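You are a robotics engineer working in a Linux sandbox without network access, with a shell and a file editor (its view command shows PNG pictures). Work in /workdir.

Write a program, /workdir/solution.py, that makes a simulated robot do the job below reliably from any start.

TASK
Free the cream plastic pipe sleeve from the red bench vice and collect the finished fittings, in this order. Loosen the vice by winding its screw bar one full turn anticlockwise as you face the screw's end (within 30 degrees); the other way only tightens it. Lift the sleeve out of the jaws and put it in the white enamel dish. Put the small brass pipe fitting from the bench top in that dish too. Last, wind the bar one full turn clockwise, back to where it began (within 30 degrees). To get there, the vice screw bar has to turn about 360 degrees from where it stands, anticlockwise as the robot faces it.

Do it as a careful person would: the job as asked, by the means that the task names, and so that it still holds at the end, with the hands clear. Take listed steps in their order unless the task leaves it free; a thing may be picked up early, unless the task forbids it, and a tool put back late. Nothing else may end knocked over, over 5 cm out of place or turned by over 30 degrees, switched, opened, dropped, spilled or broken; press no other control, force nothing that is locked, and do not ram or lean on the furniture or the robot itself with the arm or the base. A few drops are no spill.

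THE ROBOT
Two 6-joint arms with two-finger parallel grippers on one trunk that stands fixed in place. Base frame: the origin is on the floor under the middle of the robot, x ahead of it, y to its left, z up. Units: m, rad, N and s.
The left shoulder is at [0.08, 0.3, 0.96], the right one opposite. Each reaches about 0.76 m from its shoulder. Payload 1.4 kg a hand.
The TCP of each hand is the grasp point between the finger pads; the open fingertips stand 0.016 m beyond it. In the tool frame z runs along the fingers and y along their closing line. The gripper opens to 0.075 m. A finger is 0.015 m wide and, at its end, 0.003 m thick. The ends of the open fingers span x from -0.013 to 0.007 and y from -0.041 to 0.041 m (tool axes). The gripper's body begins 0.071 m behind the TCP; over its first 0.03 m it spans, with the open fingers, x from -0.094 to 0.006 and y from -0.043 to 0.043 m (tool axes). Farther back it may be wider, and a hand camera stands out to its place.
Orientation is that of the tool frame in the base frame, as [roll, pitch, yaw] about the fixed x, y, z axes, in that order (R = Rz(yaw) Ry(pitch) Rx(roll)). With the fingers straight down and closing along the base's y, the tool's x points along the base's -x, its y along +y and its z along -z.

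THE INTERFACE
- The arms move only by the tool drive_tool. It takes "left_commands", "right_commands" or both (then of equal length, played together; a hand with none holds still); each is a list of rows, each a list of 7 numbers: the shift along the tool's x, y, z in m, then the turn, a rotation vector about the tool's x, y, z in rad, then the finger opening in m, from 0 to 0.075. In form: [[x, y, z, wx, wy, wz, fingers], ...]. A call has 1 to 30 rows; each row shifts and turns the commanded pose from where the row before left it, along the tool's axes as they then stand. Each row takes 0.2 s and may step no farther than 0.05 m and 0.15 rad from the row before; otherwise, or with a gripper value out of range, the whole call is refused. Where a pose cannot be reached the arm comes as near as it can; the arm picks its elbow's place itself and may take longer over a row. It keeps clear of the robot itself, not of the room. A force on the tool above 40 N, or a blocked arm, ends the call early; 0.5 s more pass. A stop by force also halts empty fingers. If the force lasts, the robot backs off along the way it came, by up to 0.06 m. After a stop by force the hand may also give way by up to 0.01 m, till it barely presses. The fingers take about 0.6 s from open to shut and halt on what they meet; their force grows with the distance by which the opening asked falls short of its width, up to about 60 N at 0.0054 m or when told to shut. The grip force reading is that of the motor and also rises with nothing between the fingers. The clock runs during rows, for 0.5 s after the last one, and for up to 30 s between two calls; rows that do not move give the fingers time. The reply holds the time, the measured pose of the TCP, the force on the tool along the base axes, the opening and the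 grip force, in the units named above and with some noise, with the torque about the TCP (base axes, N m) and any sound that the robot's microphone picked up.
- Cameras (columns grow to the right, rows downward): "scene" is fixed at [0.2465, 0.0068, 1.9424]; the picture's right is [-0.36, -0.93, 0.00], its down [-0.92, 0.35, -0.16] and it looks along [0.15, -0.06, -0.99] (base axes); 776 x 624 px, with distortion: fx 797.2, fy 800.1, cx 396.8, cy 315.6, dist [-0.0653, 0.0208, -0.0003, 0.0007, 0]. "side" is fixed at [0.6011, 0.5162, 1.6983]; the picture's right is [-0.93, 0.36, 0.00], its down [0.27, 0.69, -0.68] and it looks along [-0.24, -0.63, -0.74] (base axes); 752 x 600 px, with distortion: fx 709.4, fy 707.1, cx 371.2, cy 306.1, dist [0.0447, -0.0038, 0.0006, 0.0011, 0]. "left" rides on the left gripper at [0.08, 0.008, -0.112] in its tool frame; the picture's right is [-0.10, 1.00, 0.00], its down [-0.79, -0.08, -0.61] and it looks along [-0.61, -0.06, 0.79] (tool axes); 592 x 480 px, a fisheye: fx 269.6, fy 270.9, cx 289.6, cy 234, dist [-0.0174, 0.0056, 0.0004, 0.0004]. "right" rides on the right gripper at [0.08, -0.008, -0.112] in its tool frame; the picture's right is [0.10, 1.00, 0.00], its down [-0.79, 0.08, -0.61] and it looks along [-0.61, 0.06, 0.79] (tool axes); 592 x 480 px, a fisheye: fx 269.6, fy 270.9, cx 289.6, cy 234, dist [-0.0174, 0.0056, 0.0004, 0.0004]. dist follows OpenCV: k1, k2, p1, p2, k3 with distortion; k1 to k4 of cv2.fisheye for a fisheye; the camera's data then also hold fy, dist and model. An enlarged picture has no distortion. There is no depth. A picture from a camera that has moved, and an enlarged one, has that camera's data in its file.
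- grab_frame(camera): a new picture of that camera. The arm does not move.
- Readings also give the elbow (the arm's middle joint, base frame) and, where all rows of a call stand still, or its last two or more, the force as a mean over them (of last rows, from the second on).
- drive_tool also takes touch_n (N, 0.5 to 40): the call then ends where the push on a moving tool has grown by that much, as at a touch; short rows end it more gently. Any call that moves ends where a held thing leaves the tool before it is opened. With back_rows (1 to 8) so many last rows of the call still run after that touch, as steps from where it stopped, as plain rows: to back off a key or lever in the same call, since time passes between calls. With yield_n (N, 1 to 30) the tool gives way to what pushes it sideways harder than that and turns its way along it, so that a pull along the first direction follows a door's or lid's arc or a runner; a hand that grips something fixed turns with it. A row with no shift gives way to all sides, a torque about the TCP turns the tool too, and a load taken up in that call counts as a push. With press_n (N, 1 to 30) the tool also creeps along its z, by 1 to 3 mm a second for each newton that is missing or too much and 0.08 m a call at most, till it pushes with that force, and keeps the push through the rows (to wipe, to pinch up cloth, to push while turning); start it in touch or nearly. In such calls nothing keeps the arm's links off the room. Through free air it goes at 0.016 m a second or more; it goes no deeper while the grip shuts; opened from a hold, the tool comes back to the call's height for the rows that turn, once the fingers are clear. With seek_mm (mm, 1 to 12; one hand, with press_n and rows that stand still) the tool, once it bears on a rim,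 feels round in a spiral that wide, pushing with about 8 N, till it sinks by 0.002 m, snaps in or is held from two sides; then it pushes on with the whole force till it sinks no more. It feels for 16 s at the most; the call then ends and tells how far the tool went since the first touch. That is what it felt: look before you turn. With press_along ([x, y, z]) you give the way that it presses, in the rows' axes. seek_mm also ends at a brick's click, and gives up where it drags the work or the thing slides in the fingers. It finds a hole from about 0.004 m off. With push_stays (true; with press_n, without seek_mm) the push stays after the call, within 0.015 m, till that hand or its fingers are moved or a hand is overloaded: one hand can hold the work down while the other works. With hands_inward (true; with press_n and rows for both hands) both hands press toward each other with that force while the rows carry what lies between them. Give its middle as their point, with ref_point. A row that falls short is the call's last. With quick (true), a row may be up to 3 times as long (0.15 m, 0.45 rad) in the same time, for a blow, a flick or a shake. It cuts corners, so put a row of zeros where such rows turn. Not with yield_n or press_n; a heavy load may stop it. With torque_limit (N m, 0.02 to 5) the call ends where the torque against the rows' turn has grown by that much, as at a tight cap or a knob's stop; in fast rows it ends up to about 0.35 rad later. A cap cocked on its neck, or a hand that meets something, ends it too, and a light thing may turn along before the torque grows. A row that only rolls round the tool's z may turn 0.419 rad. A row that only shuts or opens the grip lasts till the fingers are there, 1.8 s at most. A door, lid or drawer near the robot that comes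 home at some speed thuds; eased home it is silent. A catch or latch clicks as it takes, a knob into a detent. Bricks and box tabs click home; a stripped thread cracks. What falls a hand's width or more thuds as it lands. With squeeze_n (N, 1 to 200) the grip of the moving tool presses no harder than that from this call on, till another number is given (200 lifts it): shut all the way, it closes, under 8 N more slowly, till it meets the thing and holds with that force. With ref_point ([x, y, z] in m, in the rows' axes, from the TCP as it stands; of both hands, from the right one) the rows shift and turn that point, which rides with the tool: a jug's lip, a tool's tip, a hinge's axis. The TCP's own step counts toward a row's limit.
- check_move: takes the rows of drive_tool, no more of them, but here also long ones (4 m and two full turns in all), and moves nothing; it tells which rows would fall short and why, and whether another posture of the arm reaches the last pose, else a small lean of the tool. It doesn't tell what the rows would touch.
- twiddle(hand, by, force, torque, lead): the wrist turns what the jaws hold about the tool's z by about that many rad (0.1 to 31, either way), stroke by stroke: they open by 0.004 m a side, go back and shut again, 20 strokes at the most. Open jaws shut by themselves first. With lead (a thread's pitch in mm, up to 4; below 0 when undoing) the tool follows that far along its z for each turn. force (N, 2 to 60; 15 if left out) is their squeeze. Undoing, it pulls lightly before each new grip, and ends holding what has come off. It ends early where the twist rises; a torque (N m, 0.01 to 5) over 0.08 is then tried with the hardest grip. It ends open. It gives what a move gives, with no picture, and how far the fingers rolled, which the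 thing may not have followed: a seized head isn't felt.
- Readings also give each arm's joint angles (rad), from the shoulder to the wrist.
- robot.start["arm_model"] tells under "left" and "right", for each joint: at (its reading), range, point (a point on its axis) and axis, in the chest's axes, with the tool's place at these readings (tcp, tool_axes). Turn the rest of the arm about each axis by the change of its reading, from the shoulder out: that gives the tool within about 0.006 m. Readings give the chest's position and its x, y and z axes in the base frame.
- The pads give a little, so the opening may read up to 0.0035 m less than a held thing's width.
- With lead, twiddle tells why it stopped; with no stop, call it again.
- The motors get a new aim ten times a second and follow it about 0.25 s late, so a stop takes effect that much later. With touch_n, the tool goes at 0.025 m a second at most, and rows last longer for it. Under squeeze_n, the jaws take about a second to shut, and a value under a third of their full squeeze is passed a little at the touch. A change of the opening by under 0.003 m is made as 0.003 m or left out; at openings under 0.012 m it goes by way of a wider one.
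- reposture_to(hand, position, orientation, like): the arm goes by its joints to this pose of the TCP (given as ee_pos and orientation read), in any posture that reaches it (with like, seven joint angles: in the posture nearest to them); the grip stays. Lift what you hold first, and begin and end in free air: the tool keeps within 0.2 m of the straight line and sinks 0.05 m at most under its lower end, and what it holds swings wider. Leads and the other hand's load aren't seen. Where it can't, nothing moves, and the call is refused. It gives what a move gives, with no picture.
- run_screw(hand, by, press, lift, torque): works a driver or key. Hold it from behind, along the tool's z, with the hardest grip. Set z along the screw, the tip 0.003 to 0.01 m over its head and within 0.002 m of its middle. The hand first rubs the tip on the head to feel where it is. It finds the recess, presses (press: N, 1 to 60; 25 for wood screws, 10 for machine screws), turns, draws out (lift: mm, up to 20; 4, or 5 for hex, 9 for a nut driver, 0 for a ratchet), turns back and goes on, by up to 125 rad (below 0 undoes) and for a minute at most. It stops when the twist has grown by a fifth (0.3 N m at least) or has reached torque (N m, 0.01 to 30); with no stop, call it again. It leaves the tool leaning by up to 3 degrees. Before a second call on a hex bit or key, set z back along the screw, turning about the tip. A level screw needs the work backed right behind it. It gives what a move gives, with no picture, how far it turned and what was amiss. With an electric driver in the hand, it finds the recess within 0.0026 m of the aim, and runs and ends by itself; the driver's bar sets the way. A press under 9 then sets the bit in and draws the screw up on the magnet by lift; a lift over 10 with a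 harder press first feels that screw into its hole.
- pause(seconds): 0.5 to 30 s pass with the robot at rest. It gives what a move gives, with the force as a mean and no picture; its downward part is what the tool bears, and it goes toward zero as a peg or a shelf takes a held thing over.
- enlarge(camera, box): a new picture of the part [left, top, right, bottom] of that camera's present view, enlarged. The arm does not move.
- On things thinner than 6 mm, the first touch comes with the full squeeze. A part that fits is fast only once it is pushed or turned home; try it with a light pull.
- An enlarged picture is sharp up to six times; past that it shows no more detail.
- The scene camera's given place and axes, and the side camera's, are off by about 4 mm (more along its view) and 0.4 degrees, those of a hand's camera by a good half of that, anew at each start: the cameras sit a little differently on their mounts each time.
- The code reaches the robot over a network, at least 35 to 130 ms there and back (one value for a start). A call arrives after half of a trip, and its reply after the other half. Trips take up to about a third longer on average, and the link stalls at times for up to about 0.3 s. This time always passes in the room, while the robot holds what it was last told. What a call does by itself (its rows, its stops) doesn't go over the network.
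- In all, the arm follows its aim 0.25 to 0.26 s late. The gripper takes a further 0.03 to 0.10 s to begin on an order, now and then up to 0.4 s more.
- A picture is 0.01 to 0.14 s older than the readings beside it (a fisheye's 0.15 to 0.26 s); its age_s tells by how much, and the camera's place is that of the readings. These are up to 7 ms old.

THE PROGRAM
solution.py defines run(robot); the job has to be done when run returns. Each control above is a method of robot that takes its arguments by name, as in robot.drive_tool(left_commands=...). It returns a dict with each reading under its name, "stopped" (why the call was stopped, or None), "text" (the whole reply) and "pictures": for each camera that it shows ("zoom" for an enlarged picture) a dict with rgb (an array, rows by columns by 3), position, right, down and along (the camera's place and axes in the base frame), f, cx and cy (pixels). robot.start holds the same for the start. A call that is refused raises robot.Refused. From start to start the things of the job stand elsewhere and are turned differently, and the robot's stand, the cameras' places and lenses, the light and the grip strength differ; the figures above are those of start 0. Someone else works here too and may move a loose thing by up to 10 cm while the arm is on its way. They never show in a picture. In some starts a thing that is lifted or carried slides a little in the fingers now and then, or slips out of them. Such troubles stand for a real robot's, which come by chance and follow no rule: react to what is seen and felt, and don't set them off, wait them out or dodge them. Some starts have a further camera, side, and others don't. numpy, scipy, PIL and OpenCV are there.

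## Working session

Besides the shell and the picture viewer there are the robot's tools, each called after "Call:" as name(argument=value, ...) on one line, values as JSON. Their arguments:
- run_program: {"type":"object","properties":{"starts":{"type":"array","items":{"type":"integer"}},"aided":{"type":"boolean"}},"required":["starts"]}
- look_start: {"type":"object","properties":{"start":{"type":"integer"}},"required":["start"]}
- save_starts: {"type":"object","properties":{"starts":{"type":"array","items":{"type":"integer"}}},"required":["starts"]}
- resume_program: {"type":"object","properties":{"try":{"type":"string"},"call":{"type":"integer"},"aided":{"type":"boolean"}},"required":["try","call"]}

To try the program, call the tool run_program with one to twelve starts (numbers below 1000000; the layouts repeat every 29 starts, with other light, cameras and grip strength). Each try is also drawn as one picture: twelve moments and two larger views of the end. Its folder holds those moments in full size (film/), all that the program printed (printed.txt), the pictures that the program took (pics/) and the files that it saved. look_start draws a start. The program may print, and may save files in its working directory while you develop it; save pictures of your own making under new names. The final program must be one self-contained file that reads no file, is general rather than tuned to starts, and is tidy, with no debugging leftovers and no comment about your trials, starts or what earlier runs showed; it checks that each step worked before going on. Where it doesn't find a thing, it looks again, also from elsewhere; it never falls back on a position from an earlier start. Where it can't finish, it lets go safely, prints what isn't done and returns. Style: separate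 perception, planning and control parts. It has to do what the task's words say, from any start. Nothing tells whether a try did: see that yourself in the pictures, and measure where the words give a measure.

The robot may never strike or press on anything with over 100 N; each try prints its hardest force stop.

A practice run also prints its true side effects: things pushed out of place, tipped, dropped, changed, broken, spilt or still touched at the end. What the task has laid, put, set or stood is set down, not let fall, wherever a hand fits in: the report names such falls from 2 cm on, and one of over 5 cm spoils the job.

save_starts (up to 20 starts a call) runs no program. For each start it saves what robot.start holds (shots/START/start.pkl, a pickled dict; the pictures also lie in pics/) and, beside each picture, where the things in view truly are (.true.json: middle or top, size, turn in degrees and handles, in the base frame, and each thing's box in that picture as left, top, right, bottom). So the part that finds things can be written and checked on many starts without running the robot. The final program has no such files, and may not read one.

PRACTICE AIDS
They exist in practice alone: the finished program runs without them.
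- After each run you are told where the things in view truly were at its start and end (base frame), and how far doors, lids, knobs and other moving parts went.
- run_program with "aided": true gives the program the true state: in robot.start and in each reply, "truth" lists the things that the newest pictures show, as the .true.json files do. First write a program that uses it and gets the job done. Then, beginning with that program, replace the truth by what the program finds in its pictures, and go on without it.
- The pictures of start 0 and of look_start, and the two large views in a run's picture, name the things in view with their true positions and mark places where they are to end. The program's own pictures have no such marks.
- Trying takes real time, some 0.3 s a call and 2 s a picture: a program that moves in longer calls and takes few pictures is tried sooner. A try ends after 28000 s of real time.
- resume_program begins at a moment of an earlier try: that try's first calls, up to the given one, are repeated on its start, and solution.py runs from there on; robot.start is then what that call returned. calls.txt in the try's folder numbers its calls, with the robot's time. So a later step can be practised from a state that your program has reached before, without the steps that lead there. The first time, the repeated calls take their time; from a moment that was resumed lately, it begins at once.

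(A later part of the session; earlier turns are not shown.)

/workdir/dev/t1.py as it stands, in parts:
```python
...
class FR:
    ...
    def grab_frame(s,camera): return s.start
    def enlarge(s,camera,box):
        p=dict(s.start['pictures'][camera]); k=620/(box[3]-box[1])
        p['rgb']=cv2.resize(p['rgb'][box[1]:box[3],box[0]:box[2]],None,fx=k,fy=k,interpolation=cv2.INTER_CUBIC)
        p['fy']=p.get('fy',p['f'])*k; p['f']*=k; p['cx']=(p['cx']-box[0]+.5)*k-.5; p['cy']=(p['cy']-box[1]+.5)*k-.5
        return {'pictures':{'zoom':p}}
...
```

```bash
cd /workdir && cat build.sh lg.sh; ls dev src; cat src/b_see.py
```

```text
#!/bin/bash
cd /workdir; cat src/a_shapes.py src/b_see.py src/d_plan.py src/e_control.py src/f_job.py > dev/sol.py
if [ "$1" = final ]; then cp dev/sol.py solution.py; else cat dev/sol.py src/z_debug.py > solution.py; fi
python3 -m pyflakes dev/sol.py 2>/dev/null; python3 -c "import ast;ast.parse(open('solution.py').read())"; wc -l dev/sol.py
#!/bin/bash
# usage: lg.sh run pattern
for d in /workdir/runs/$1*; do echo "-- $(basename $d)"; grep -E "$2" $d/log.txt | sed -E 's/ +/ /g; s/\[ /[/g' | cut -c1-${3:-170}; done
dev:
cam0.py
col.py
cr.py
ctl0.py
d.py
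data.py
e1.py
e2.py
e3.py
e4.py
e5.py
e6.py
err.pkl
final_v1.py
final_v2.py
k.py
kin.py
kin2.py
q.py
s1.py
s2.py
s3.py
s4.py
sol.py
st.py
t1.out
t1.py
t10.py
t11.py
t12.py
t13.py
t2.out
t2.py
t5.py
t6.py
t7.py
t8.py
t9.py
vm.py
vw.py

src:
a_shapes.py
b_see.py
d_plan.py
e_control.py
f_job.py
z_debug.py
z_fault.py


# ======================================================================================
# Perception
# ======================================================================================

class View:
    """A picture with its camera."""

    def __init__(self, picture):
        self.rgb = np.asarray(picture["rgb"])
        axes = np.column_stack([picture["right"], picture["down"], picture["along"]])
        self.pose = Pose(np.array(picture["position"], float), rotation(rotation_vector(axes)))
        self.focal = np.array([picture["f"], picture.get("fy", picture["f"])], float)
        self.centre = np.array([picture["cx"], picture["cy"]], float)
        self.dist = np.array(picture.get("dist", np.zeros(5)), float)
        self.fisheye = picture.get("model") == "fisheye"
        self.size = np.array(self.rgb.shape[1::-1])
        self.wood = np.float32([150, 118, 83])  # the bench's colour tells light and colour cast
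        self.hidden = np.zeros(self.rgb.shape[:2], np.uint8)
        if self.fisheye:
            self.hidden[:] = 1
            cv2.circle(self.hidden, tuple(map(int, self.centre)), int(1.08 * self.focal[0]), 0, -1)

    def project(self, points):
        local, k = self.pose.inward(points), self.dist
        if self.fisheye:
            angle = np.arctan2(length(local[..., :2]), local[..., 2])
            bent = angle * np.polyval([*k[3::-1], 1], angle ** 2)
            return unit(local[..., :2]) * bent[..., None] * self.focal + self.centre
        x, y = (local[..., i] / np.maximum(local[..., 2], 0.01) for i in (0, 1))
        r2 = np.minimum(x * x + y * y, 1.5)
        gain = 1 + r2 * (k[0] + r2 * (k[1] + r2 * k[4]))
        bent = [x * gain + 2 * k[2] * x * y + k[3] * (r2 + 2 * x * x),
                y * gain + 2 * k[3] * x * y + k[2] * (r2 + 2 * y * y)]
        return np.stack(bent, axis=-1) * self.focal + self.centre

    def on_level(self, pixels, level):
        """Where the rays of these pixels meet a level plane."""
        plane = ((np.asarray(pixels, float) - self.centre) / self.focal).reshape(-1, 1, 2)
        undistort = cv2.fisheye.undistortPoints if self.fisheye else cv2.undistortPoints
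        plane = undistort(plane, np.eye(3), self.dist)[:, 0]
        rays = np.column_stack([plane, np.ones(len(plane))]) @ self.pose.axes.T
        points = self.pose.position + rays * (level - self.pose.position[2]) / rays[:, 2:]
        return points.reshape(np.shape(pixels)[:-1] + (3,))

    def scale_at(self, point):
        """Pixels to the metre."""
        local = self.pose.inward(point)
        return self.focal[0] / np.maximum(length(local) if self.fisheye else local[..., 2], 0.01)

    def hide(self, balls):
        """Leave out what these balls of the robot cover."""
        balls = balls[length(balls[:, :3] - self.pose.position) > 0.09]
        radii = (balls[:, 3] + 0.003) * self.scale_at(balls[:, :3])
        for pixel, radius in zip(self.project(balls[:, :3]), radii):
            cv2.circle(self.hidden, tuple(map(int, pixel)), int(radius), 1, -1)

    def sample(self, image, pixels):
        """Values of a one-channel image; NaN where the view shows nothing."""
        where = [pixels[..., 1], pixels[..., 0]]
        values = ndimage.map_coordinates(image, where, order=1, cval=np.nan)
        return np.where(ndimage.map_coordinates(self.hidden, where, order=0), np.nan, values)

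    @cached_property
    def smooth(self):
        return cv2.GaussianBlur(self.rgb.astype(np.float32), (0, 0), 0.8)

    @cached_property
    def tints(self):
        return Tints(self.smooth, self.wood)


def red_paint(view):
    r, g, b = cv2.split(view.smooth)
    return ramp((r - g - 1.5 * np.abs(g - b)) / (r + 15), 0, 0.4)


def wood_colour(view, vice):
    """The colour of the bench top, or None if this view shows too little of it."""
    grid = [[x, y, Vice.FOOT] for x in np.arange(*Vice.BENCH_X, 0.01)
            for y in np.arange(*Vice.BENCH_Y, 0.01)]
    pixels = view.project(vice.frame.outward(grid))
    colours = np.column_stack([view.sample(channel, pixels) for channel in cv2.split(view.smooth)])
    r, g, b = np.nan_to_num(colours).T
    brown = (r > 1.08 * g) & (r < 1.7 * g) & (g > 1.1 * b) & (g > 30)
    return np.median(colours[brown], axis=0).astype(np.float32) if brown.sum() > 30 else None


class Tints:
    """How much each pixel looks like brass, something white or bare wood, from 0 to 1."""

    def __init__(self, rgb, wood):
        red, self.green, self.blue = cv2.split(np.log((rgb + 5) / (wood + 5)))
        self.redder, self.yellower = red - self.green, self.green - self.blue

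    @cached_property
    def brass(self):
        return ramp(self.yellower - 0.8 * np.abs(self.redder), 0.03, 0.36)

    @cached_property
    def pale(self):
        return ramp(self.blue, 0.25, 0.7) * ramp(self.yellower, -0.65, -0.5)

    @cached_property
    def whitish(self):
        """Pale, or as colourless as a white thing in the shade."""
        return np.maximum(self.pale, 0.7 * ramp(self.yellower, -0.04, -0.2))

    def cream(self, enamel):
        """What is merely pale counts half, since glare bleaches cream."""
        yellower = cv2.GaussianBlur(self.yellower, (0, 0), 1.0)
        return np.maximum(0.5 * self.pale,
                          ramp(yellower - enamel, 0.02, 0.07) * ramp(yellower, 0.1, 0.0)
                          * ramp(self.redder, -0.02, -0.1) * ramp(self.blue, -0.3, 0.2))

    @cached_property
    def wood(self):
        return (ramp(np.abs(self.redder), 0.2, 0.1) * ramp(np.abs(self.yellower), 0.24, 0.14)
                * ramp(self.green, -1.2, -0.9))


def enamel_hue(view, dish):
    """How much yellower than wood the white of the dish looks."""
    hues = []
    if dish is not None:
        around = view.project(ring(dish.foot + 0.8 * Dish.RIM_HEIGHT * Z, Z, 0.05, 80))
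        hues = view.sample(view.tints.yellower, around)[view.sample(view.tints.pale, around) > 0.5]
    return np.median(hues) if len(hues) else -0.32


class Outline:
    """Points along the outline of convex parts, save where screens may cover it."""

    def __init__(self, view, parts, screens=()):
        self.view = view
        sight = unit(np.vstack(parts).mean(axis=0) - view.pose.position)
        across = unit(np.cross(view.pose.axes[:, 1], sight))
        eye = Pose(view.pose.position, np.column_stack([across, np.cross(sight, across), sight]))

        def flat(points):
            local = eye.inward(points)
            return view.focal[0] * local[:, :2] / np.maximum(local[:, 2:], 0.01)

        loops = [part[cv2.convexHull(flat(part).astype(np.float32), returnPoints=False)[:, 0]]
                 for part in [*parts, *screens]]
        loops = [np.vstack([loop, loop[:1]]) for loop in loops]
        spacing = max(2.0, np.ptp(flat(np.vstack(parts)), axis=0).max() / 70)
        points, tangents = [], []
        for loop in loops[:len(parts)]:
            run = np.append(0, np.cumsum(length(np.diff(flat(loop), axis=0))))
            marks = np.arange(spacing / 2, run[-1], spacing)
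            along = np.column_stack([np.interp(marks, run, values) for values in loop.T])
            free = np.ones(len(marks), bool)
            for other in loops:
                if other is not loop:
                    corners = flat(other)
                    outward = unit(np.diff(corners, axis=0)[:, ::-1] * [1, -1])
                    outside = flat(along) @ outward.T - np.sum(corners[:-1] * outward, axis=1)
                    free &= outside.max(axis=1) > 1
            points.append(along[free])
            tangents.append(unit(np.diff(loop, axis=0))[np.searchsorted(run, marks[free]) - 1])
        self.points = np.vstack(points)
        self.pixels = view.project(self.points)
        ahead = view.project(self.points + 1e-4 * np.vstack(tangents)) - self.pixels
        self.normals = unit(ahead[:, ::-1] * [1, -1])

    def best_shift(self, image, reach):
        """The pixel shift within reach that best parts bright inside from dark outside."""
        step = max(1.0, reach / 14)
        offsets = np.arange(-reach, reach + step / 2, step)
        shifts = np.stack(np.meshgrid(offsets, offsets), axis=-1).reshape(-1, 1, 2)
        inner, outer = (self.view.sample(image, self.pixels + shifts + side * self.normals)
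                        for side in (-step - 1, step + 1))
        contrast = np.nansum(inner - outer, axis=1) / max(len(self.pixels), 1)
        return shifts[contrast.argmax(), 0], contrast.max()

    def edges(self, image, reach, shift):
        """For each point: the nearest clear edge, whether there is one, whether it is in view."""
        offsets = np.arange(-reach - 2, reach + 2.1, 0.5)
        lines = (self.pixels + shift)[:, None] + offsets[:, None] * self.normals[:, None]
        profile = self.view.sample(image, lines)
        seen = ~np.isnan(profile).any(axis=1)
        drop, offsets = np.nan_to_num(profile[:, :-8] - profile[:, 8:]), offsets[4:-4]
        best = (drop * (1 - 0.3 * np.abs(offsets) / reach)).argmax(axis=1)
        strength = drop[np.arange(len(drop)), best]
        near = np.abs(offsets - offsets[best, None]) <= 2
        weights = near * np.maximum(drop - 0.5 * strength[:, None], 1e-6)
        offset = weights @ offsets / weights.sum(axis=1)
        return self.pixels + shift + offset[:, None] * self.normals, seen & (strength > 0.25), seen


@dataclass
class Fit:
    """A turn about a pivot, then a shift; match is the share of an outline that was found."""
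    pivot: np.ndarray
    motion: np.ndarray
    covariance: np.ndarray = None
    match: float = 0.0

    @classmethod
    def expected(cls, pivot, shifts, turns):
        """No motion, give or take these three shifts and three turns."""
        return cls(pivot, np.zeros(6), np.diag(np.maximum([*shifts, *turns], 1e-5) ** 2))

    @property
    def turning(self):
        return rotation(self.motion[3:])

    def doubt_at(self, point):
        """How far off a carried point is likely to be."""
        slopes = np.hstack([np.eye(3), np.cross(np.eye(3), point - self.pivot).T])
        return np.sqrt(np.linalg.eigvalsh(slopes @ self.covariance @ slopes.T).max())

    def carry(self, points):
        return (points - self.pivot) @ self.turning.T + self.pivot + self.motion[:3]


def fit_outline(view, image, parts, screens, prior, search):
    """Move a shape till its outline lies on the edge of a bright patch in the image.

    prior is what is known of that motion so far; search is how far to the side to look.
    """
    fit, pivot = replace(prior), prior.pivot
    stiffness = np.linalg.inv(prior.covariance)
    scale = view.scale_at(np.vstack(parts).mean(axis=0))
    tolerance = max(1.5, 0.001 * scale)

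    def outline_now():
        return Outline(view, [fit.carry(p) for p in parts], [fit.carry(p) for p in screens])

    shift, _ = outline_now().best_shift(image, search * scale)
    for reach in np.round(tolerance * np.array([7, 5, 4, 3, 2, 2])):
        outline = outline_now()
        edges, found, seen = outline.edges(image, reach, shift)
        if found.sum() < 10:
            return replace(prior, match=0.0)
        points = (outline.points[found] - pivot - fit.motion[:3]) @ fit.turning + pivot
        edges, normals, shift = edges[found], outline.normals[found], 0

        def misses(motion):
            return np.sum((view.project(Fit(pivot, motion).carry(points)) - edges) * normals, 1)

        for _ in range(5):
            miss = misses(fit.motion)
            slopes = np.array([misses(fit.motion + 1e-5 * e) - miss for e in np.eye(6)]) / 1e-5
            width = max(reach / 4, 1.5 * np.median(np.abs(miss)))
            weights = 12 / len(miss) / (width ** 2 + miss ** 2)
            pull = slopes @ (weights * miss) + stiffness @ (fit.motion - prior.motion)
            fit.covariance = np.linalg.inv((slopes * weights) @ slopes.T + stiffness)
            fit.motion = fit.motion - fit.covariance @ pull
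        close = np.abs(misses(fit.motion)) < tolerance
        fit.match = close.sum() / max(seen.sum(), 0.5 * len(seen))
    change = fit.motion - prior.motion
    return fit if change @ stiffness @ change < 25 else replace(prior, match=0.0)


def peaks(image, floor, apart, most):
    """(column, row) of the highest points above floor that lie this far apart."""
    image, found = np.nan_to_num(image).astype(np.float32), []
    while len(found) < most:
        _, top, _, place = cv2.minMaxLoc(image)
        if top <= floor:
            break
        found.append(place)
        cv2.circle(image, place, int(apart), floor - 1, -1)
    return found


def refine_vice(view, vice, search):
    prior = Fit.expected(vice.frame.outward(0.12 * X), [0.05, 0.05, 0.03], [0, 0, 0.2])
    fit = fit_outline(view, red_paint(view), vice.castings(), vice.steelwork(), prior, search)
    frame = Pose(fit.carry(vice.frame.position), fit.turning @ vice.frame.axes)
    return replace(vice, frame=frame), fit.match


def spot_vice(view, level):
    """The red thing near this level that looks most like the vice, and how well it matches."""
    paint = red_paint(view)
    scale = view.scale_at(view.on_level(view.centre, level))
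    guesses = []
    for pixel in peaks(cv2.GaussianBlur(paint, (0, 0), 0.04 * scale), 0.2, 0.09 * scale, 5):
        middle = view.on_level(pixel, level)
        for yaw in np.arange(-90, 91, 7.5) * DEG:
            vice = Vice(Pose(middle - turn(Z, yaw) @ (0.13 * X), turn(Z, yaw)))
            outline = Outline(view, vice.castings(), vice.steelwork())
            shift, contrast = outline.best_shift(paint, 0.06 * scale)
            vice.frame = vice.frame.moved(view.on_level(pixel + shift, level) - middle)
            guesses.append((contrast, vice))
    guesses.sort(key=lambda guess: -guess[0])
    fits = [refine_vice(view, vice, 0.015) for _, vice in guesses[:4]]
    return max(fits, key=lambda fit: fit[1], default=(None, 0.0))


class BenchPlan:
    """A view redrawn as a plan of the bench, to pick out things by colour and size."""
    CELL = 0.002

    def __init__(self, view, vice, height):
        self.view, self.vice = view, vice
        xs, ys = (np.arange(low - 0.04, high, self.CELL)
< truncated lines 359-390 >
...loat32)
    for part in parts:
        corners = cv2.convexHull(view.project(part).astype(np.int32))
        cv2.fillConvexPoly(mask, corners, 0)
        cv2.polylines(mask, [corners], True, 0, 7)
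    return mask


def find_bulbs(view, bench):
    """White blobs as wide as a bulb's globe, also where they are only partly in view."""
    plan = BenchPlan(view, bench.vice, Bench.BULB_MIDDLE)
    pale = plan.redraw(view.tints.pale * unexplained(view, bench))
    depth = ndimage.distance_transform_edt(~(pale < 0.5)) * plan.CELL
    solid = ndimage.binary_erosion(pale > 0.5, iterations=4)
    return plan.places(depth * solid, 0.019, 1.5 * Bench.BULB_RADIUS, 8)


def find_clutter(view, bench):
    plan = BenchPlan(view, bench.vice, 0.01)
    covered = plan.redraw((1 - view.tints.wood) * unexplained(view, bench)) > 0.7
    covered &= bench.vice.beyond_bench(plan.points) < -0.02
    return plan.points[::3, ::3][ndimage.binary_opening(covered, iterations=3)[::3, ::3]]


def refine_dish(view, dish):
    prior = Fit.expected(dish.foot, [0.05, 0.05, 0.008 * view.fisheye], [0, 0, 0])
    fit = fit_outline(view, view.tints.pale, dish.parts(), [], prior, 0.025)
    return Dish(fit.carry(dish.foot)), fit.match


def resting(view, kind, place):
    """The ways in which a fitting that seems to lie at this place may lie or stand."""
    upright = view.on_level(view.project(place), place[2] + kind.span / 2 - kind.radius)
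    return [Fitting(kind, upright, Z),
            *(Fitting(kind, place, axis) for axis in turn(Z, np.arange(0, 180, 15) * DEG) @ X)]


def refine_fitting(view, image, guesses, search):
    """The best of these guesses, laid on a bright patch of the image, and how well it matches."""
    for reach in view.scale_at(guesses[0].centre) * np.array([search, 0.008]):
        shifts, contrasts = zip(*(Outline(view, guess.parts()).best_shift(image, reach)
                                  for guess in guesses))
        best = np.argmax(contrasts)
        pixel = view.project(guesses[best].centre) + shifts[best]
        guesses = [replace(g, centre=view.on_level(pixel, g.centre[2])) for g in guesses]
    guess = guesses[best]
    prior = Fit.expected(guess.centre, [0.02, 0.02, 0], [0, 0, 0.3])
    fit = fit_outline(view, image, guess.parts(), [], prior, 0.004)
    return Fitting(guess.kind, fit.carry(guess.centre), fit.turning @ guess.axis), fit.match


def find_in_dish(view, image, dish, kind):
    """There a fitting may be partly hidden or bleached, so a patch of its colour is proof."""
    opening = np.zeros(image.shape, np.uint8)
    rim = ring(dish.foot + Dish.RIM_HEIGHT * Z, Z, Dish.RIM_RADIUS - 0.005)
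    cv2.fillConvexPoly(opening, view.project(rim).astype(np.int32), 1)
    scale = view.scale_at(dish.foot)
    patch = ndimage.binary_opening((image > 0.6) & (opening > view.hidden),
                                   iterations=1 + int(0.001 * scale))
    if patch.sum() / scale ** 2 < 0.15 * kind.span * kind.body_radius:
        return None
    middle = np.median(np.argwhere(patch), axis=0)[::-1]
    place = view.on_level(middle, dish.foot[2] + Dish.FLOOR_HEIGHT + kind.radius)
    return refine_fitting(view, image, resting(view, kind, place), 0.012)[0]


def bar_scores(view, hub, spokes, sidestep):
    """How much the view looks like a bar along each spoke, which passes this far beside the hub."""
    radii = np.concatenate([side * np.linspace(0.02, 0.066, 24) for side in (-1, 1)])
    across = unit(np.cross(spokes, hub - view.pose.position))[:, None]
    middles = hub + radii[:, None] * spokes[:, None] + sidestep * across
    shades = cv2.split(np.log(view.smooth + 20))

    def colour(offset):
        pixels = view.project(middles + offset * Vice.BAR_RADIUS * across)
        return np.stack([view.sample(shade, pixels) for shade in shades], axis=-1)

    first, second = (ramp(length(colour(0.7 * side) - colour(1.3 * side)), 0.03, 0.35)
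                     for side in (-1, 1))
    grey = ramp(np.ptp(colour(0), axis=-1), 0.5, 0.2)
    evidence = (first + second) / 2 * (0.3 + 0.7 * grey)
    score = np.nansum(evidence, axis=1) / np.maximum(np.sum(~np.isnan(evidence), axis=1), 24)
    return ndimage.gaussian_filter1d(score, 1.5)


def read_bar(view, vice):
    """By how much the bar stands anticlockwise of where it is thought to, and how clearly."""
    errors = np.arange(-90, 90, 0.5) * DEG
    spokes = vice.spoke(vice.bar_angle + errors)
    score = np.max([bar_scores(view, vice.slide.position, spokes, sidestep) - 10 * abs(sidestep)
                    for sidestep in np.linspace(-0.006, 0.006, 9)], axis=0)
    return errors[score.argmax()], score.max()


class Eyes:
    """Takes the pictures, keeps the map up to date and places the hands on it."""
    GOOD_MATCH, SURE_MATCH = 0.5, 0.65

    def __init__(self, robot, hands):
        self.robot, self.hands = robot, hands
        self.fixed = [name for name in ("scene", "side") if name in robot.start["pictures"]]
        self.shifts = {name: np.zeros(3) for name in self.fixed}
        self.woods, self.backdrops = {}, {}
        self.left_at = {}       # where a fitting should be, as far as the robot knows
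        self.bench = None

    def view(self, camera, box=None):
        if box is None:
            view = View(self.robot.grab_frame(camera=camera)["pictures"][camera])
        else:
            view = View(self.robot.enlarge(camera=camera, box=box)["pictures"]["zoom"])
        if camera in self.fixed:
            view.pose = view.pose.moved(self.shifts[camera])
        else:
            view.pose = self.hands[camera].pose.riding(view.pose, self.hands[camera].reading)
        for hand in self.hands.values():
            view.hide(hand.balls())
        if self.bench is not None:
            wood = None if box else wood_colour(view, self.bench.vice)
            if wood is not None:
                self.woods[camera] = wood
            view.wood = self.woods.get(camera, view.wood)
        return view

    def close_up(self, camera, view, point, reach):
        """An enlarged view of the surroundings of a point; a hand's camera is close enough."""
        if camera not in self.fixed:
            return view
        half = min(reach * view.scale_at(point), view.size.min() / 2)
        middle = np.clip(view.project(point), half, view.size - half)
        return self.view(camera, [int(value) for value in (*(middle - half), *(middle + half))])

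    def best(self, fits):
        """The first thing that matches very well, else the best that matches well, or None."""
        best, best_match = None, self.GOOD_MATCH
        for thing, match in fits:
            if match > best_match:
                best, best_match = thing, match
            if match > self.SURE_MATCH:
                break
        return best

    def find_vice(self):
        """Begin the map, from the first fixed camera that shows the vice."""
        for camera in self.fixed:
            view = self.view(camera)
            vice, _ = spot_vice(view, self.robot.start["chest position"][2])
            if vice is not None:
                near = self.close_up(camera, view, vice.frame.outward(0.11 * X), 0.16)
                vice = self.best([refine_vice(near, vice, 0.01)])
            if vice is not None:
                self.bench = Bench(vice)
                self.left_at[SLEEVE] = vice.frame.outward(Vice.JAW_TOP)
                return True
        return False

    def note_obstacles(self, view):
        """Take over what the view shows of them, and keep those that it does not show."""
        bench = self.bench

        def renewed(old, new):
            old = np.reshape(old, (-1, 3))
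            return [*old[np.isnan(view.sample(view.smooth[..., 0], view.project(old)))], *new]

        bench.bulbs = renewed(bench.bulbs, find_bulbs(view, bench))
        bench.clutter = renewed(bench.clutter, find_clutter(view, bench))

    def stray_cream(self, view):
        return view.tints.cream(enamel_hue(view, self.bench.dish)) * unexplained(view, self.bench)

    def note_backdrops(self):
        """What is pale on the bench while the sleeve is in the jaws cannot be the sleeve later."""
        for camera in self.fixed:
            self.backdrops[camera] = ndimage.grey_dilation(self.stray_cream(self.view(camera)), 3)

    def mapped(self, kinds):
        return self.bench.dish is not None and all(kind in self.bench.fittings for kind in kinds)

    def look_over(self, kinds):
        """Map the dish and these fittings afresh with the fixed cameras."""
        self.bench.dish = None
        for kind in kinds:
            self.bench.fittings.pop(kind, None)
        for camera in self.fixed:
            if not self.mapped(kinds):
                self.survey(camera, kinds)

    def survey(self, camera, kinds):
        """Add the dish and these fittings to the map, where they are missing from it."""
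        bench, view = self.bench, self.view(camera)
        if camera != "scene":
            self.align(camera, view)
        if bench.dish is None:
            bench.dish = self.find_dish(view)
        for kind in kinds:
            if kind not in bench.fittings:
                fitting = self.find_fitting(kind, camera, view)
                if fitting is not None:
                    bench.fittings[kind] = fitting
        if camera == "scene":
            self.note_obstacles(view)

    def align(self, camera, view):
        """Bring another camera's view into line with the map, by the vice."""
        turns = [0.04 * view.fisheye] * 3
        fit = self.fit(view, self.bench.vice, Fit.expected(view.pose.position, [0.012] * 3, turns))
        if fit.match > self.GOOD_MATCH:
            view.pose = view.pose.after(-fit.motion)
            if camera in self.fixed:
                self.shifts[camera] -= fit.motion[:3]

    def dish_has_moved(self, hand):
        """Find the dish again, also with the camera of the hand that has come to it."""
        bench, before = self.bench, self.bench.dish
        self.look_over([])
        if bench.dish is None:
            self.survey(hand.side, [])
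        if bench.dish is None:
            bench.dish = before
            raise Setback("the dish is not seen")
        return before.off_centre(bench.dish.foot) > 0.008

    def find_dish(self, view):
        plan = BenchPlan(view, self.bench.vice, Dish.RIM_HEIGHT)
        return self.best(refine_dish(view, Dish(rim - Dish.RIM_HEIGHT * Z))
                         for rim in plan.patches(view.tints.pale, Dish.RIM_RADIUS, 0.3, 3))

    def find_fitting(self, kind, camera, view):
        """Look in the dish and outside it; first where the fitting was left."""
        dish = self.bench.dish

        def outside():
            return (self.find_sleeve if kind is SLEEVE else self.find_nipple)(camera, view)

        def inside():
            near = self.close_up(camera, view, dish.foot + Dish.RIM_HEIGHT * Z, 0.11)
            image = near.tints.cream(enamel_hue(view, dish)) if kind is SLEEVE else near.tints.brass
            return find_in_dish(near, image, dish, kind)

        if dish is None:
            return outside()
        if kind in self.left_at and dish.off_centre(self.left_at[kind]) < Dish.RIM_RADIUS:
            return inside() or outside()
        return outside() or inside()

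    def find_nipple(self, camera, view):
        def at_rest(place):
            near = self.close_up(camera, view, place, 0.11)
            return refine_fitting(near, near.tints.brass, resting(near, NIPPLE, place), 0.012)

        plan = BenchPlan(view, self.bench.vice, NIPPLE.radius)
        return self.best(map(at_rest, plan.patches(view.tints.brass, 0.016, 0.2, 5)))

    def find_sleeve(self, camera, view):
        """Other pale things match it in part, so only where it was left will a fair match do."""
        for sleeve, match in self.sleeve_candidates(camera, view):
            expected = length(sleeve.centre - self.left_at.get(SLEEVE, np.inf)) < 0.06
            if match > (0.42 if expected else 0.72):
                return sleeve
        return None

    def sleeve_candidates(self, camera, view):
        """Best fits on the jaws, on the bench top and down between the jaws."""
        vice, enamel = self.bench.vice, enamel_hue(view, self.bench.dish)
        wedged = Fitting(SLEEVE, vice.frame.outward(Vice.JAW_TOP) + 0.5 * SLEEVE.radius * Z,
                         vice.frame.axes @ unit(X + Z))
        near = self.close_up(camera, view, wedged.centre, 0.11)
        yield refine_fitting(near, near.tints.cream(enamel), [wedged], 0.05)

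        places = []
        if camera in self.backdrops:
            bore = int(1.5 * SLEEVE.radius * view.scale_at(wedged.centre))
            strays = self.stray_cream(view) * (self.backdrops[camera] < 0.4)
            plan = BenchPlan(view, vice, SLEEVE.radius)
            places = plan.patches(ndimage.grey_closing(strays, bore), 0.022, 0.5, 4)
        for place in (*places, vice.frame.outward(Vice.THROAT) + SLEEVE.radius * Z):
            near = self.close_up(camera, view, place, 0.11)
            yield refine_fitting(near, near.tints.cream(enamel), resting(near, SLEEVE, place), 0.04)

    def fit(self, view, thing, prior):
        """How a thing of the map has to move to lie where this view shows it."""
        bench = self.bench
        if thing is None or view.pose.inward(bench.middle_of(thing))[2] < 0.03:
            return replace(prior, match=0.0)
        search = 0.012 + 3 * prior.doubt_at(bench.middle_of(thing))
        if thing is bench.vice:
            screens = [part for other in bench.loose_things() for part in other.parts()]
            return fit_outline(view, red_paint(view), thing.castings(),
                               thing.steelwork() + screens, prior, search)
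        image = view.tints.brass if thing is bench.fittings.get(NIPPLE) else view.tints.whitish
        return fit_outline(view, image, thing.parts(), [], prior, search)

    def place_hand(self, hand, target):
        """Correct the hand's place on the map by how its camera sees landmarks and the target.

        Gives the corrected view, or None if the target is not where the map has it.
        """
        view, tool, arm = self.view(hand.side), hand.pose, hand.arm
        arm.forget(0.1)
        known = Fit(tool.position, np.zeros(6), arm.tool_doubt(hand.reading))
        map_doubt = Fit.expected(tool.position, [0.002] * 3, [0.008] * 3).covariance
        for thing in (self.bench.vice, self.bench.dish, target):
            fit = self.fit(view, thing, replace(known, covariance=known.covariance + map_doubt))
            seen = fit.match > (self.GOOD_MATCH if thing is target else self.SURE_MATCH)
            if seen:
                known = fit
            if thing is target:
                break
        arm.learn(hand.reading, -known.motion, known.covariance)
        if not seen:
            arm.forget(0.7)
            return None
        view.pose = hand.pose.riding(view.pose, tool)
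        return view
```

```bash
cd /workdir && cat src/z_debug.py; echo ------; head -c 3000 dev/t13.py; echo; echo ------; head -c 3000 dev/t9.py
```

```text
# ---- development hook ----
import time as _t, pickle as _pk, traceback as _tb
np.set_printoptions(precision=1,suppress=True,linewidth=200)
_L=open('log.txt','w'); _S={'clock':0,'T':{},'n':0,'job':None,'k':0}
def _log(*a): print('%5.1f #%d'%(_S['clock'],_S['n']),*a,file=_L,flush=True)
def _truth(r):
    for t in r.get('truth') or []: _S['T'][t['name']]=t
def _tv(name):
    T=_S['T']
    if name not in T or 'b' not in _S: return None
    return 1000*(np.array(T[name]['centre'])-_S['b'])@_S['V']
_NOSIDE=False
class _R:
    def __init__(s,r):
        s._r=r; s.start={**r.start,'pictures':{k:v for k,v in r.start['pictures'].items() if k!='side' or int(r.start['left_ee_pos'][0]*1e4)%2}}; s.Refused=r.Refused; _truth(r.start); T=_S['T']
        if 'pvc sleeve' in T:
            b=np.array(T['vice screw bar']['centre']); _S['b']=b; _S['V']=turn(Z,np.arctan2(*(T['pvc sleeve']['centre']-b)[1::-1]))
    def __getattr__(s,n):
        def f(**k):
            _S['n']+=1; r=getattr(s._r,n)(**k); _S['clock']=r.get('clock',_S['clock']); _truth(r); _S['r']=r
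            if n=='drive_tool':
                x=[l[:260] for l in r['text'].split('\n') if not l.startswith(('left_','right_','chest','clock')) and 'allow a turn' not in l and l.strip()]
                if x: _log('TEXT',x)
            return r
        return f
def _wrap(o,name,after=None,before=None):
    f=o[name] if isinstance(o,dict) else getattr(o,name)
    def g(*a,**k):
        if before: before(*a,**k)
        r=f(*a,**k)
        if after: after(r,*a,**k)
        return r
    o.__setitem__(name,g) if isinstance(o,dict) else setattr(o,name,g)
def _vf(p): return 1000*_S['job'].bench.vice.frame.inward(p)
def _sent(r,h,c,**k):
    m=h.command.motion_to(h.reading); _log('   send',h.side[0],len(c),'at',_vf(h.pose.position) if _S['job'].bench else '','err',m[:3]*1000,m[3:]/DEG,'f',np.array(_S['r'][h.side+'_ft_force']),'w %.4f'%h.width)
_wrap(Hand,'send',_sent)
_wrap(Hand,'reach',lambda r,h,g,*a:_log('  reach miss',h.pose.motion_to(g)*[1e3,1e3,1e3,57,57,57]))
def _fit(f,view,image,parts,screens,prior,search):
    _S['fit']=f; _S.setdefault('ms',[]).append('%.2f'%f.match)
    if view.fisheye or view.focal[0]>1300:
        
        if not hasattr(view,'im'): view.im=view.rgb[:,:,::-1].copy(); view.im[view.hidden>0]//=2
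        im=view.im
        for ps,sc,c in ((parts,screens,(255,128,0)),([f.carry(p) for p in parts],[f.carry(p) for p in screens],(0,255,0))):
            for p in Outline(view,ps,sc).pixels: cv2.circle(im,tuple(map(int,np.round(p))),1,c,-1)
        cv2.putText(im,'%d'%_S['n'],(5,im.shape[0]-10),0,.8,(0,255,255),2); cv2.imwrite('fit%03d.jpg'%_S['n'],im)
_wrap(globals(),'fit_outline',_fit)
def _viewed(v,e,cam,box=None):
    b=e.bench
    if b: _pk.dump(dict(cam=cam,zoom=box is not None,png=cv2.imencode('.png',v.rgb)[1],focal=v.focal,centre=v.centre,dist=v.dist,fisheye=v.fisheye,pose=(v.pose.position,v.pose.axes),hidden=cv2.imencode('.png',v.hidden)[1],vice=(b.vice.frame.position,b.vice.frame.axes,b.vice.first_angle,b.vice.wound),dish=None if b.dish is None else b.dish.foot,fit={k.name:(f.centre,f.axis) for k,f in b.fittings.items()},T=dict(_S['T']),b=_S.get('b'),V=_S.get('V'),lm=_S.pop('lm',None),tool=(e.hands[cam].pose.position,e.hands[cam].pose.axes) if cam in e.hands else None),open('view%03d.pkl'%_S['n'],'wb'))
_wrap(Eyes,'view',_viewed)
def _nm(l): return l.kind.name if isinstance(l,Fitting) else type(l).__name__
_wrap(Eyes,'place_hand',lambda r,e,h,l,*a:_log(' PLACE' if r else ' NOPLACE',h.side,_nm(l),'/'.join(_S['ms']),_S['fit'].motion*[1e3,1e3,1e3,57,57,57],'err',h.reading.motion_to(h.pose)*[1e3,1e3,1e3,57,57,57]),lambda e,h,l,*a:_S.update(lm=_nm(l),ms=[]))
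_wrap(globals(),'read_bar',lambda r,v,vice,*d:_log(' BAR thought %.1f read %.1f clarity %.2f true %.1f'%(vice.bar_angle/DEG,(vice.bar_angle+r[0])/DEG,r[1],_S['T'].get('vice screw bar',{}).get('now',np.nan)-2160)))
def _surv(r,e,cam,*a):
    b=e.bench; A=b.vice.frame.axes
    _log('SURVEY',cam,'dish',b.dish and _vf(b.dish.foot+.018*Z),_tv('enamel dish'),*[x for k,n in ((SLEEVE,'pvc sleeve'),(NIPPLE,'brass nipple')) for x in ('|',k.name,*((_vf(b.fittings[k].centre),b.fittings[k].axis@A) if k in b.fittings else ['NONE']),_tv(n),_S['T'].get(n,{}).get('tilt'))],'bulbs',len(b.bulbs),'clutter',len(b.clutter))
_wrap(Eyes,'survey',_surv)
_wrap(Eyes,'find_vice',lambda r,e:_log('VICE',r,e.bench and e.bench.vice.frame.position*1e3,e.bench and (e.bench.vice.frame.position-_S.get('b',np.nan))*1e3))
def _tl(p): return 'tilt %d incl %d'%(np.degrees(np.arccos(np.clip(-p.axes[2,2],-1,1))),np.degrees(np.arcsin(p.axes[2,1])))
_wrap(globals(),'plan_grasp',lambda r,arm,o,f,e:_log(' grasp','LR'[int(arm.base[1]<0)],e,'%.1f'%r[0],_tl(r[1].visit.pose),r[1].load.centre*1e3))
for _n in ('plan_into_dish','plan_onto_bench'): _wrap(globals(),_n,lambda r,arm,*a,_n=_n:_log(' ',_n,'LR'[int(arm.base[1]<0)],'%.1f'%r[0],_tl(r[1].pose),_vf(r[2].centre),r[2].axis))
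_wrap(globals(),'plan_drag',lambda r,arm,o,f:_log(' drag','%.1f'%r[0],_tl(r[1].pose),r[1].pose.inward(f.centre)*1e3))
_wrap(globals(),'plan_crank',lambda r,arm,o,v:_log(' crank','LR'[int(arm.base[1]<0)],'%.1f'%r[0],100*r[1].pointing@v.frame.axes))
for _n in ('wind','collect','pick','put_in_dish','put_on_bench','let_go','make_stroke','search_for','drag_nearer'): _wrap(Job,_n,None,lambda j,*a,_n=_n:_log('==',_n,getattr(a[0],'side',getattr(a[0],'name',''))))
_wrap(Job,'__init__',None,lambda j,r:_S.update(job=j))
_wrap(Setback,'__init__',None,lambda s,m:_log('SETBACK',m))
_run=run
def run(robot):
    t=_t.process_time()
    try: _run(_R(robot))
    except Exception: _log('CRASH',_tb.format_exc()); raise
    _log('END cpu %.0f'%(_t.process_time()-t))
------
from t1 import *
def one(s):
    st,T=load(s); st['pictures'].pop('side',None); j=Job(FR(st)); e=j.eyes; b,y,_=vice(T)
    if not e.find_vice(): return '%d novice'%s
    B=e.bench; o=''; tr=lambda n:(np.array(T[n]['centre'])-b)@turn(Z,y)
    e.look_over([SLEEVE,NIPPLE]); v=e.view('scene')
    if length(B.vice.frame.position-b)>.025: o+=' viceoff %s'%((B.vice.frame.position-b)*1e3)
    for f,n in ((B.dish and B.dish.foot+.018*Z,'enamel dish'),(SLEEVE in B.fittings and B.fittings[SLEEVE].centre,'pvc sleeve'),(NIPPLE in B.fittings and B.fittings[NIPPLE].centre,'brass nipple')):
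        hid=np.isnan(v.sample(v.smooth[...,0],v.project(ring(B.vice.frame.outward(tr(n)),Z,.02)))).mean()
        if f is None or f is False: o+=' no %s hid %.1f'%(n,hid)
        elif length(B.vice.frame.inward(f)-tr(n))>.008: o+=' %s off %s hid %.1f'%(n,(B.vice.frame.inward(f)-tr(n))*1e3,hid)
    return o and '%d'%s+o
if __name__=='__main__':
    from multiprocessing import Pool
    for o in Pool(2).imap(one,[s for s in ALL if s>=2000]):
        if o: print(o)

------
from vw import *
import sys, sol
_bo=ndimage.binary_opening; A=[0]
def bo(*a,**k):
    r=_bo(*a,**k); A[0]=r.sum(); return r
ndimage.binary_opening=bo
def one(r):
    out=[]; WOOD.clear(); empty={SLEEVE:0,NIPPLE:0}; res={}
    for f in sorted(glob.glob(r+'/view*.pkl')):
        d=pickle.load(open(f,'rb'))
        if d['cam']!='scene': continue
        v,B,d=loadview(f)
        if not d['zoom']:
            full=v; e=Eyes.__new__(Eyes); e.bench=B; B.dish=e.find_dish(v)
        if B.dish is None: continue
        place=B.dish.foot+(Dish.FLOOR_HEIGHT+SLEEVE.radius)*Z
        if d['zoom'] and length(v.project(place)-v.size/2)>100: continue
        for k,n,im in ((SLEEVE,'pvc sleeve',v.tints.cream(enamel_hue(full,B.dish))),(NIPPLE,'brass nipple',v.tints.brass)):
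            if n not in d['T']: continue
            s=d['true'](n); isin=B.dish.off_centre(s)<.06
            if isin and not d['zoom']: continue
            fit=find_in_dish(v,im,B.dish,k); a=A[0]/v.scale_at(B.dish.foot)**2/(k.span*k.body_radius)
            if isin: res[k]='%s %.2f(%s)'%(k.name[0],a,fit and '%d,%d'%(1000*length((fit.centre-s)[:2]),1000*B.dish.off_centre(fit.centre)))
            else: empty[k]=max(empty[k],a)
    return os.path.basename(r)+' '+' '.join(res.values())+' empty %.2f %.2f'%tuple(empty.values())
from multiprocessing import Pool
for o in Pool(2).imap(one,sorted(x for p in sys.argv[1:] for x in glob.glob('../runs/'+p+'*'))): print(o)
```

```bash
cd /workdir && cat > dev/probe.py <<'E'
import numpy as np
def run(robot):
    s=robot.start
    print(s['text'][:900])
    r=robot.grab_frame(camera='left')
    for t in r.get('truth',[]):
        if any(k in str(t) for k in ('sleeve','dish','nipple')): print(t)
    for cam in ('side','scene'):
        p=robot.grab_frame(camera=cam)['pictures'][cam]
        d=np.array([0.682,0.021,0.94])-np.array(p['position'])
        u=p['cx']+p['f']*d@p['right']/(d@p['along']); v=p['cy']+p['f']*d@p['down']/(d@p['along'])
        robot.enlarge(camera=cam,box=[int(u-80),int(v-65),int(u+80),int(v+65)])
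E
cp dev/probe.py solution.py
```

```text
(no output)
```

Call:
resume_program(try="032_start3022", call=89, aided=true)

```text
start 3022: the program ran to its end; ended at 181 s after 5 calls; force stops 0; side effects: brass nipple is still touched; pvc sleeve does not stay where it was left; picture: runs/033_start3022/film.png
truly, at the start (base frame, m): vice screw bar middle [0.521, -0.141, 0.955], turned to 2160.0 degrees (shut 0.0, open 200.0); pvc sleeve middle [0.612, -0.134, 1.045], turned 4.0 degrees; enamel dish middle [0.682, 0.021, 0.927], turned -18.0 degrees; brass nipple middle [0.681, 0.283, 0.922], turned 106.0 degrees; vice jaw middle [0.595, -0.136, 0.979], slid to 0.036 (shut 0.0, open 0.08); pipe coupling middle [0.657, 0.545, 0.927], turned 4.0 degrees; light bulb middle [0.785, 0.292, 0.962], turned 4.0 degrees; pipe coupling middle [0.656, 0.603, 0.927], turned 4.0 degrees; compressor switch middle [0.746, -0.45, 0.72], turned to -0.0 degrees (shut 0.0, open 44.0); pliers drawer middle [0.788, 0.431, 0.761], slid to 0.0 (shut 0.0, open 0.3); compressor relief valve middle [0.75, -0.51, 0.711], slid to -0.0 (shut 0.0, open 0.003); pipe coupling middle [0.657, 0.659, 0.927], turned 4.0 degrees; pliers middle [0.773, 0.522, 0.754], turned 4.0 degrees
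truly, at the end (base frame, m): vice screw bar middle [0.515, -0.142, 0.955], turned to 2520.1 degrees (shut 0.0, open 200.0); pvc sleeve middle [0.66, 0.013, 0.935], turned 8.0 degrees; enamel dish middle [0.682, 0.022, 0.927], turned -18.0 degrees; brass nipple middle [0.698, 0.003, 0.937], turned 85.0 degrees; vice jaw middle [0.589, -0.136, 0.979], slid to 0.042 (shut 0.0, open 0.08); blown light bulb middle [0.836, 0.206, 0.962], turned 4.0 degrees; light bulb middle [0.785, 0.292, 0.962], turned 4.0 degrees; light bulb middle [0.874, 0.299, 0.962], turned 4.0 degrees; bench grinder switch middle [1.05, -0.041, 0.937], turned to -7.0 degrees (shut -7.0, open 7.0); bench grinder wheels middle [1.125, -0.035, 1.034], turned to 0.0 degrees (shut 0.0, open 180.0)
truly, parts that move: vice screw bar turns from 0 (shut) to 200 (open) degrees: 2160 at the start, 2159.8 to 2520.1 on the way, 2520.1 at the end; vice jaw slides from 0 (shut) to 80 (open) mm: 36 at the start, 36 to 42 on the way, 42 at the end; compressor switch turns from 0 (shut) to 44 (open) degrees: -0 at the start, -0 to -0 on the way, -0 at the end; pliers drawer slides from 0 (shut) to 300 (open) mm: 0 at the start, 0 to 0 on the way, 0 at the end; compressor relief valve slides from 0 (shut) to 3 (open) mm: -0 at the start, -0 to -0 on the way, -0 at the end; bench grinder switch turns from -7 (shut) to 7 (open) degrees: -7 at the start, -7 to -7 on the way, -7 at the end; bench grinder wheels turns from 0 (shut) to 180 (open) degrees: 0 at the start, 0 to 0 on the way, 0 at the end; pipe welder switch turns from 0 (shut) to 44 (open) degrees: -0 at the start, -0 to -0 on the way, -0 at the end
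clock: 180.8
left_ee_pos: [0.7011, 0.0071, 0.9283]
left_orientation: [-2.451, 0.925, -2.655]
left_ft_force: [-4.7, 1.6, -0.5]
left_torque: [0.01, 0.02, 0.01]
left_width: 0.0395
left_finger_force: 30.6
left_joint angles: [0.421, 1.115, 0.0, 0.702, 0.239, 1.663, 0.496]
left_elbow: [0.295, 0.1952, 1.0761]
right_ee_pos: [0.2552, -0.3023, 1.0937]
right_orientation: [-3.14, 1.002, 3.124]
right_ft_force: [0.3, 1.4, 1.1]
right_torque: [-0.03, 0.04, -0.02]
right_width: 0.0483
right_finger_force: 0.1
right_joint angles: [0.0, -0.93, 0.0, 2.142, 0.93, 1.588, 0.01]
right_elbow: [-0.1321, -0.2998, 1.1179]
left joints allow a turn about the tool's z of: [2.443, -1.571]
chest position: [-0.0001, 0.0001, 0.9601]
chest axes: [[1.0, 0.0, 0.0], [0.0, 1.0, 0.0], [0.0, 0.0, 1.0]]
{'name': 'pvc sleeve', 'centre': [0.66, 0.013, 0.935], 'size': [0.04, 0.035, 0.045], 'yaw': 8.0, 'tilt': 0, 'foot_top_z': [0.913, 0.958]}
{'name': 'enamel dish', 'centre': [0.682, 0.022, 0.927], 'size': [0.124, 0.121, 0.036], 'yaw': -18.0, 'tilt': 0, 'foot_top_z': [0.909, 0.945]}
{'name': 'brass nipple', 'centre': [0.698, 0.003, 0.937], 'size': [0.04, 0.027, 0.027], 'yaw': 85.0, 'tilt': 30, 'foot_top_z': [0.913, 0.96]}
```

Call:
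resume_program(try="032_start3022", call=90, aided=true)

```text
start 3022: the program ran to its end; ended at 183 s after 5 calls; force stops 0; side effects: brass nipple is still touched; picture: runs/034_start3022/film.png
truly, at the start (base frame, m): vice screw bar middle [0.521, -0.141, 0.955], turned to 2160.0 degrees (shut 0.0, open 200.0); pvc sleeve middle [0.612, -0.134, 1.045], turned 4.0 degrees; enamel dish middle [0.682, 0.021, 0.927], turned -18.0 degrees; brass nipple middle [0.681, 0.283, 0.922], turned 106.0 degrees; vice jaw middle [0.595, -0.136, 0.979], slid to 0.036 (shut 0.0, open 0.08); pipe coupling middle [0.657, 0.545, 0.927], turned 4.0 degrees; light bulb middle [0.785, 0.292, 0.962], turned 4.0 degrees; pipe coupling middle [0.656, 0.603, 0.927], turned 4.0 degrees; compressor switch middle [0.746, -0.45, 0.72], turned to -0.0 degrees (shut 0.0, open 44.0); pliers drawer middle [0.788, 0.431, 0.761], slid to 0.0 (shut 0.0, open 0.3); compressor relief valve middle [0.75, -0.51, 0.711], slid to -0.0 (shut 0.0, open 0.003); pipe coupling middle [0.657, 0.659, 0.927], turned 4.0 degrees; pliers middle [0.773, 0.522, 0.754], turned 4.0 degrees
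truly, at the end (base frame, m): vice screw bar middle [0.515, -0.142, 0.955], turned to 2520.1 degrees (shut 0.0, open 200.0); pvc sleeve middle [0.66, 0.012, 0.935], turned 8.0 degrees; enamel dish middle [0.682, 0.022, 0.927], turned -18.0 degrees; brass nipple middle [0.698, 0.002, 0.938], turned 85.0 degrees; vice jaw middle [0.589, -0.136, 0.979], slid to 0.042 (shut 0.0, open 0.08); blown light bulb middle [0.836, 0.206, 0.962], turned 4.0 degrees; light bulb middle [0.785, 0.292, 0.962], turned 4.0 degrees; light bulb middle [0.874, 0.299, 0.962], turned 4.0 degrees; bench grinder switch middle [1.05, -0.041, 0.937], turned to -7.0 degrees (shut -7.0, open 7.0); bench grinder wheels middle [1.125, -0.035, 1.034], turned to 0.0 degrees (shut 0.0, open 180.0)
truly, parts that move: vice screw bar turns from 0 (shut) to 200 (open) degrees: 2160 at the start, 2160 to 2520.1 on the way, 2520.1 at the end; vice jaw slides from 0 (shut) to 80 (open) mm: 36 at the start, 36 to 42 on the way, 42 at the end; compressor switch turns from 0 (shut) to 44 (open) degrees: -0 at the start, -0 to -0 on the way, -0 at the end; pliers drawer slides from 0 (shut) to 300 (open) mm: 0 at the start, 0 to 0 on the way, 0 at the end; compressor relief valve slides from 0 (shut) to 3 (open) mm: -0 at the start, -0 to -0 on the way, -0 at the end; bench grinder switch turns from -7 (shut) to 7 (open) degrees: -7 at the start, -7 to -7 on the way, -7 at the end; bench grinder wheels turns from 0 (shut) to 180 (open) degrees: 0 at the start, 0 to 0 on the way, 0 at the end
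clock: 182.4
left_ee_pos: [0.7017, 0.0068, 0.9292]
left_orientation: [-2.444, 0.927, -2.651]
left_ft_force: [2.1, -1.6, 0.1]
left_torque: [0.02, 0.03, 0.01]
left_width: 0.0395
left_finger_force: 30.6
left_joint angles: [0.421, 1.114, 0.0, 0.702, 0.234, 1.66, 0.496]
left_elbow: [0.295, 0.1952, 1.0761]
right_ee_pos: [0.2552, -0.3023, 1.0937]
right_orientation: [-3.14, 1.002, 3.124]
right_ft_force: [0.3, 1.4, 1.1]
right_torque: [-0.03, 0.04, -0.02]
right_width: 0.0483
right_finger_force: 0.1
right_joint angles: [0.0, -0.93, 0.0, 2.142, 0.93, 1.588, 0.01]
right_elbow: [-0.1321, -0.2998, 1.1179]
left joints allow a turn about the tool's z of: [2.443, -1.571]
chest position: [-0.0001, 0.0001, 0.9601]
chest axes: [[1.0, 0.0, 0.0], [0.0, 1.0, 0.0], [0.0, 0.0, 1.0]]
{'name': 'pvc sleeve', 'centre': [0.66, 0.012, 0.935], 'size': [0.04, 0.035, 0.045], 'yaw': 8.0, 'tilt': 0, 'foot_top_z': [0.913, 0.958]}
{'name': 'enamel dish', 'centre': [0.682, 0.022, 0.927], 'size': [0.124, 0.121, 0.036], 'yaw': -18.0, 'tilt': 0, 'foot_top_z': [0.909, 0.945]}
{'name': 'brass nipple', 'centre': [0.698, 0.002, 0.938], 'size': [0.04, 0.027, 0.027], 'yaw': 85.0, 'tilt': 30, 'foot_top_z': [0.914, 0.961]}
```

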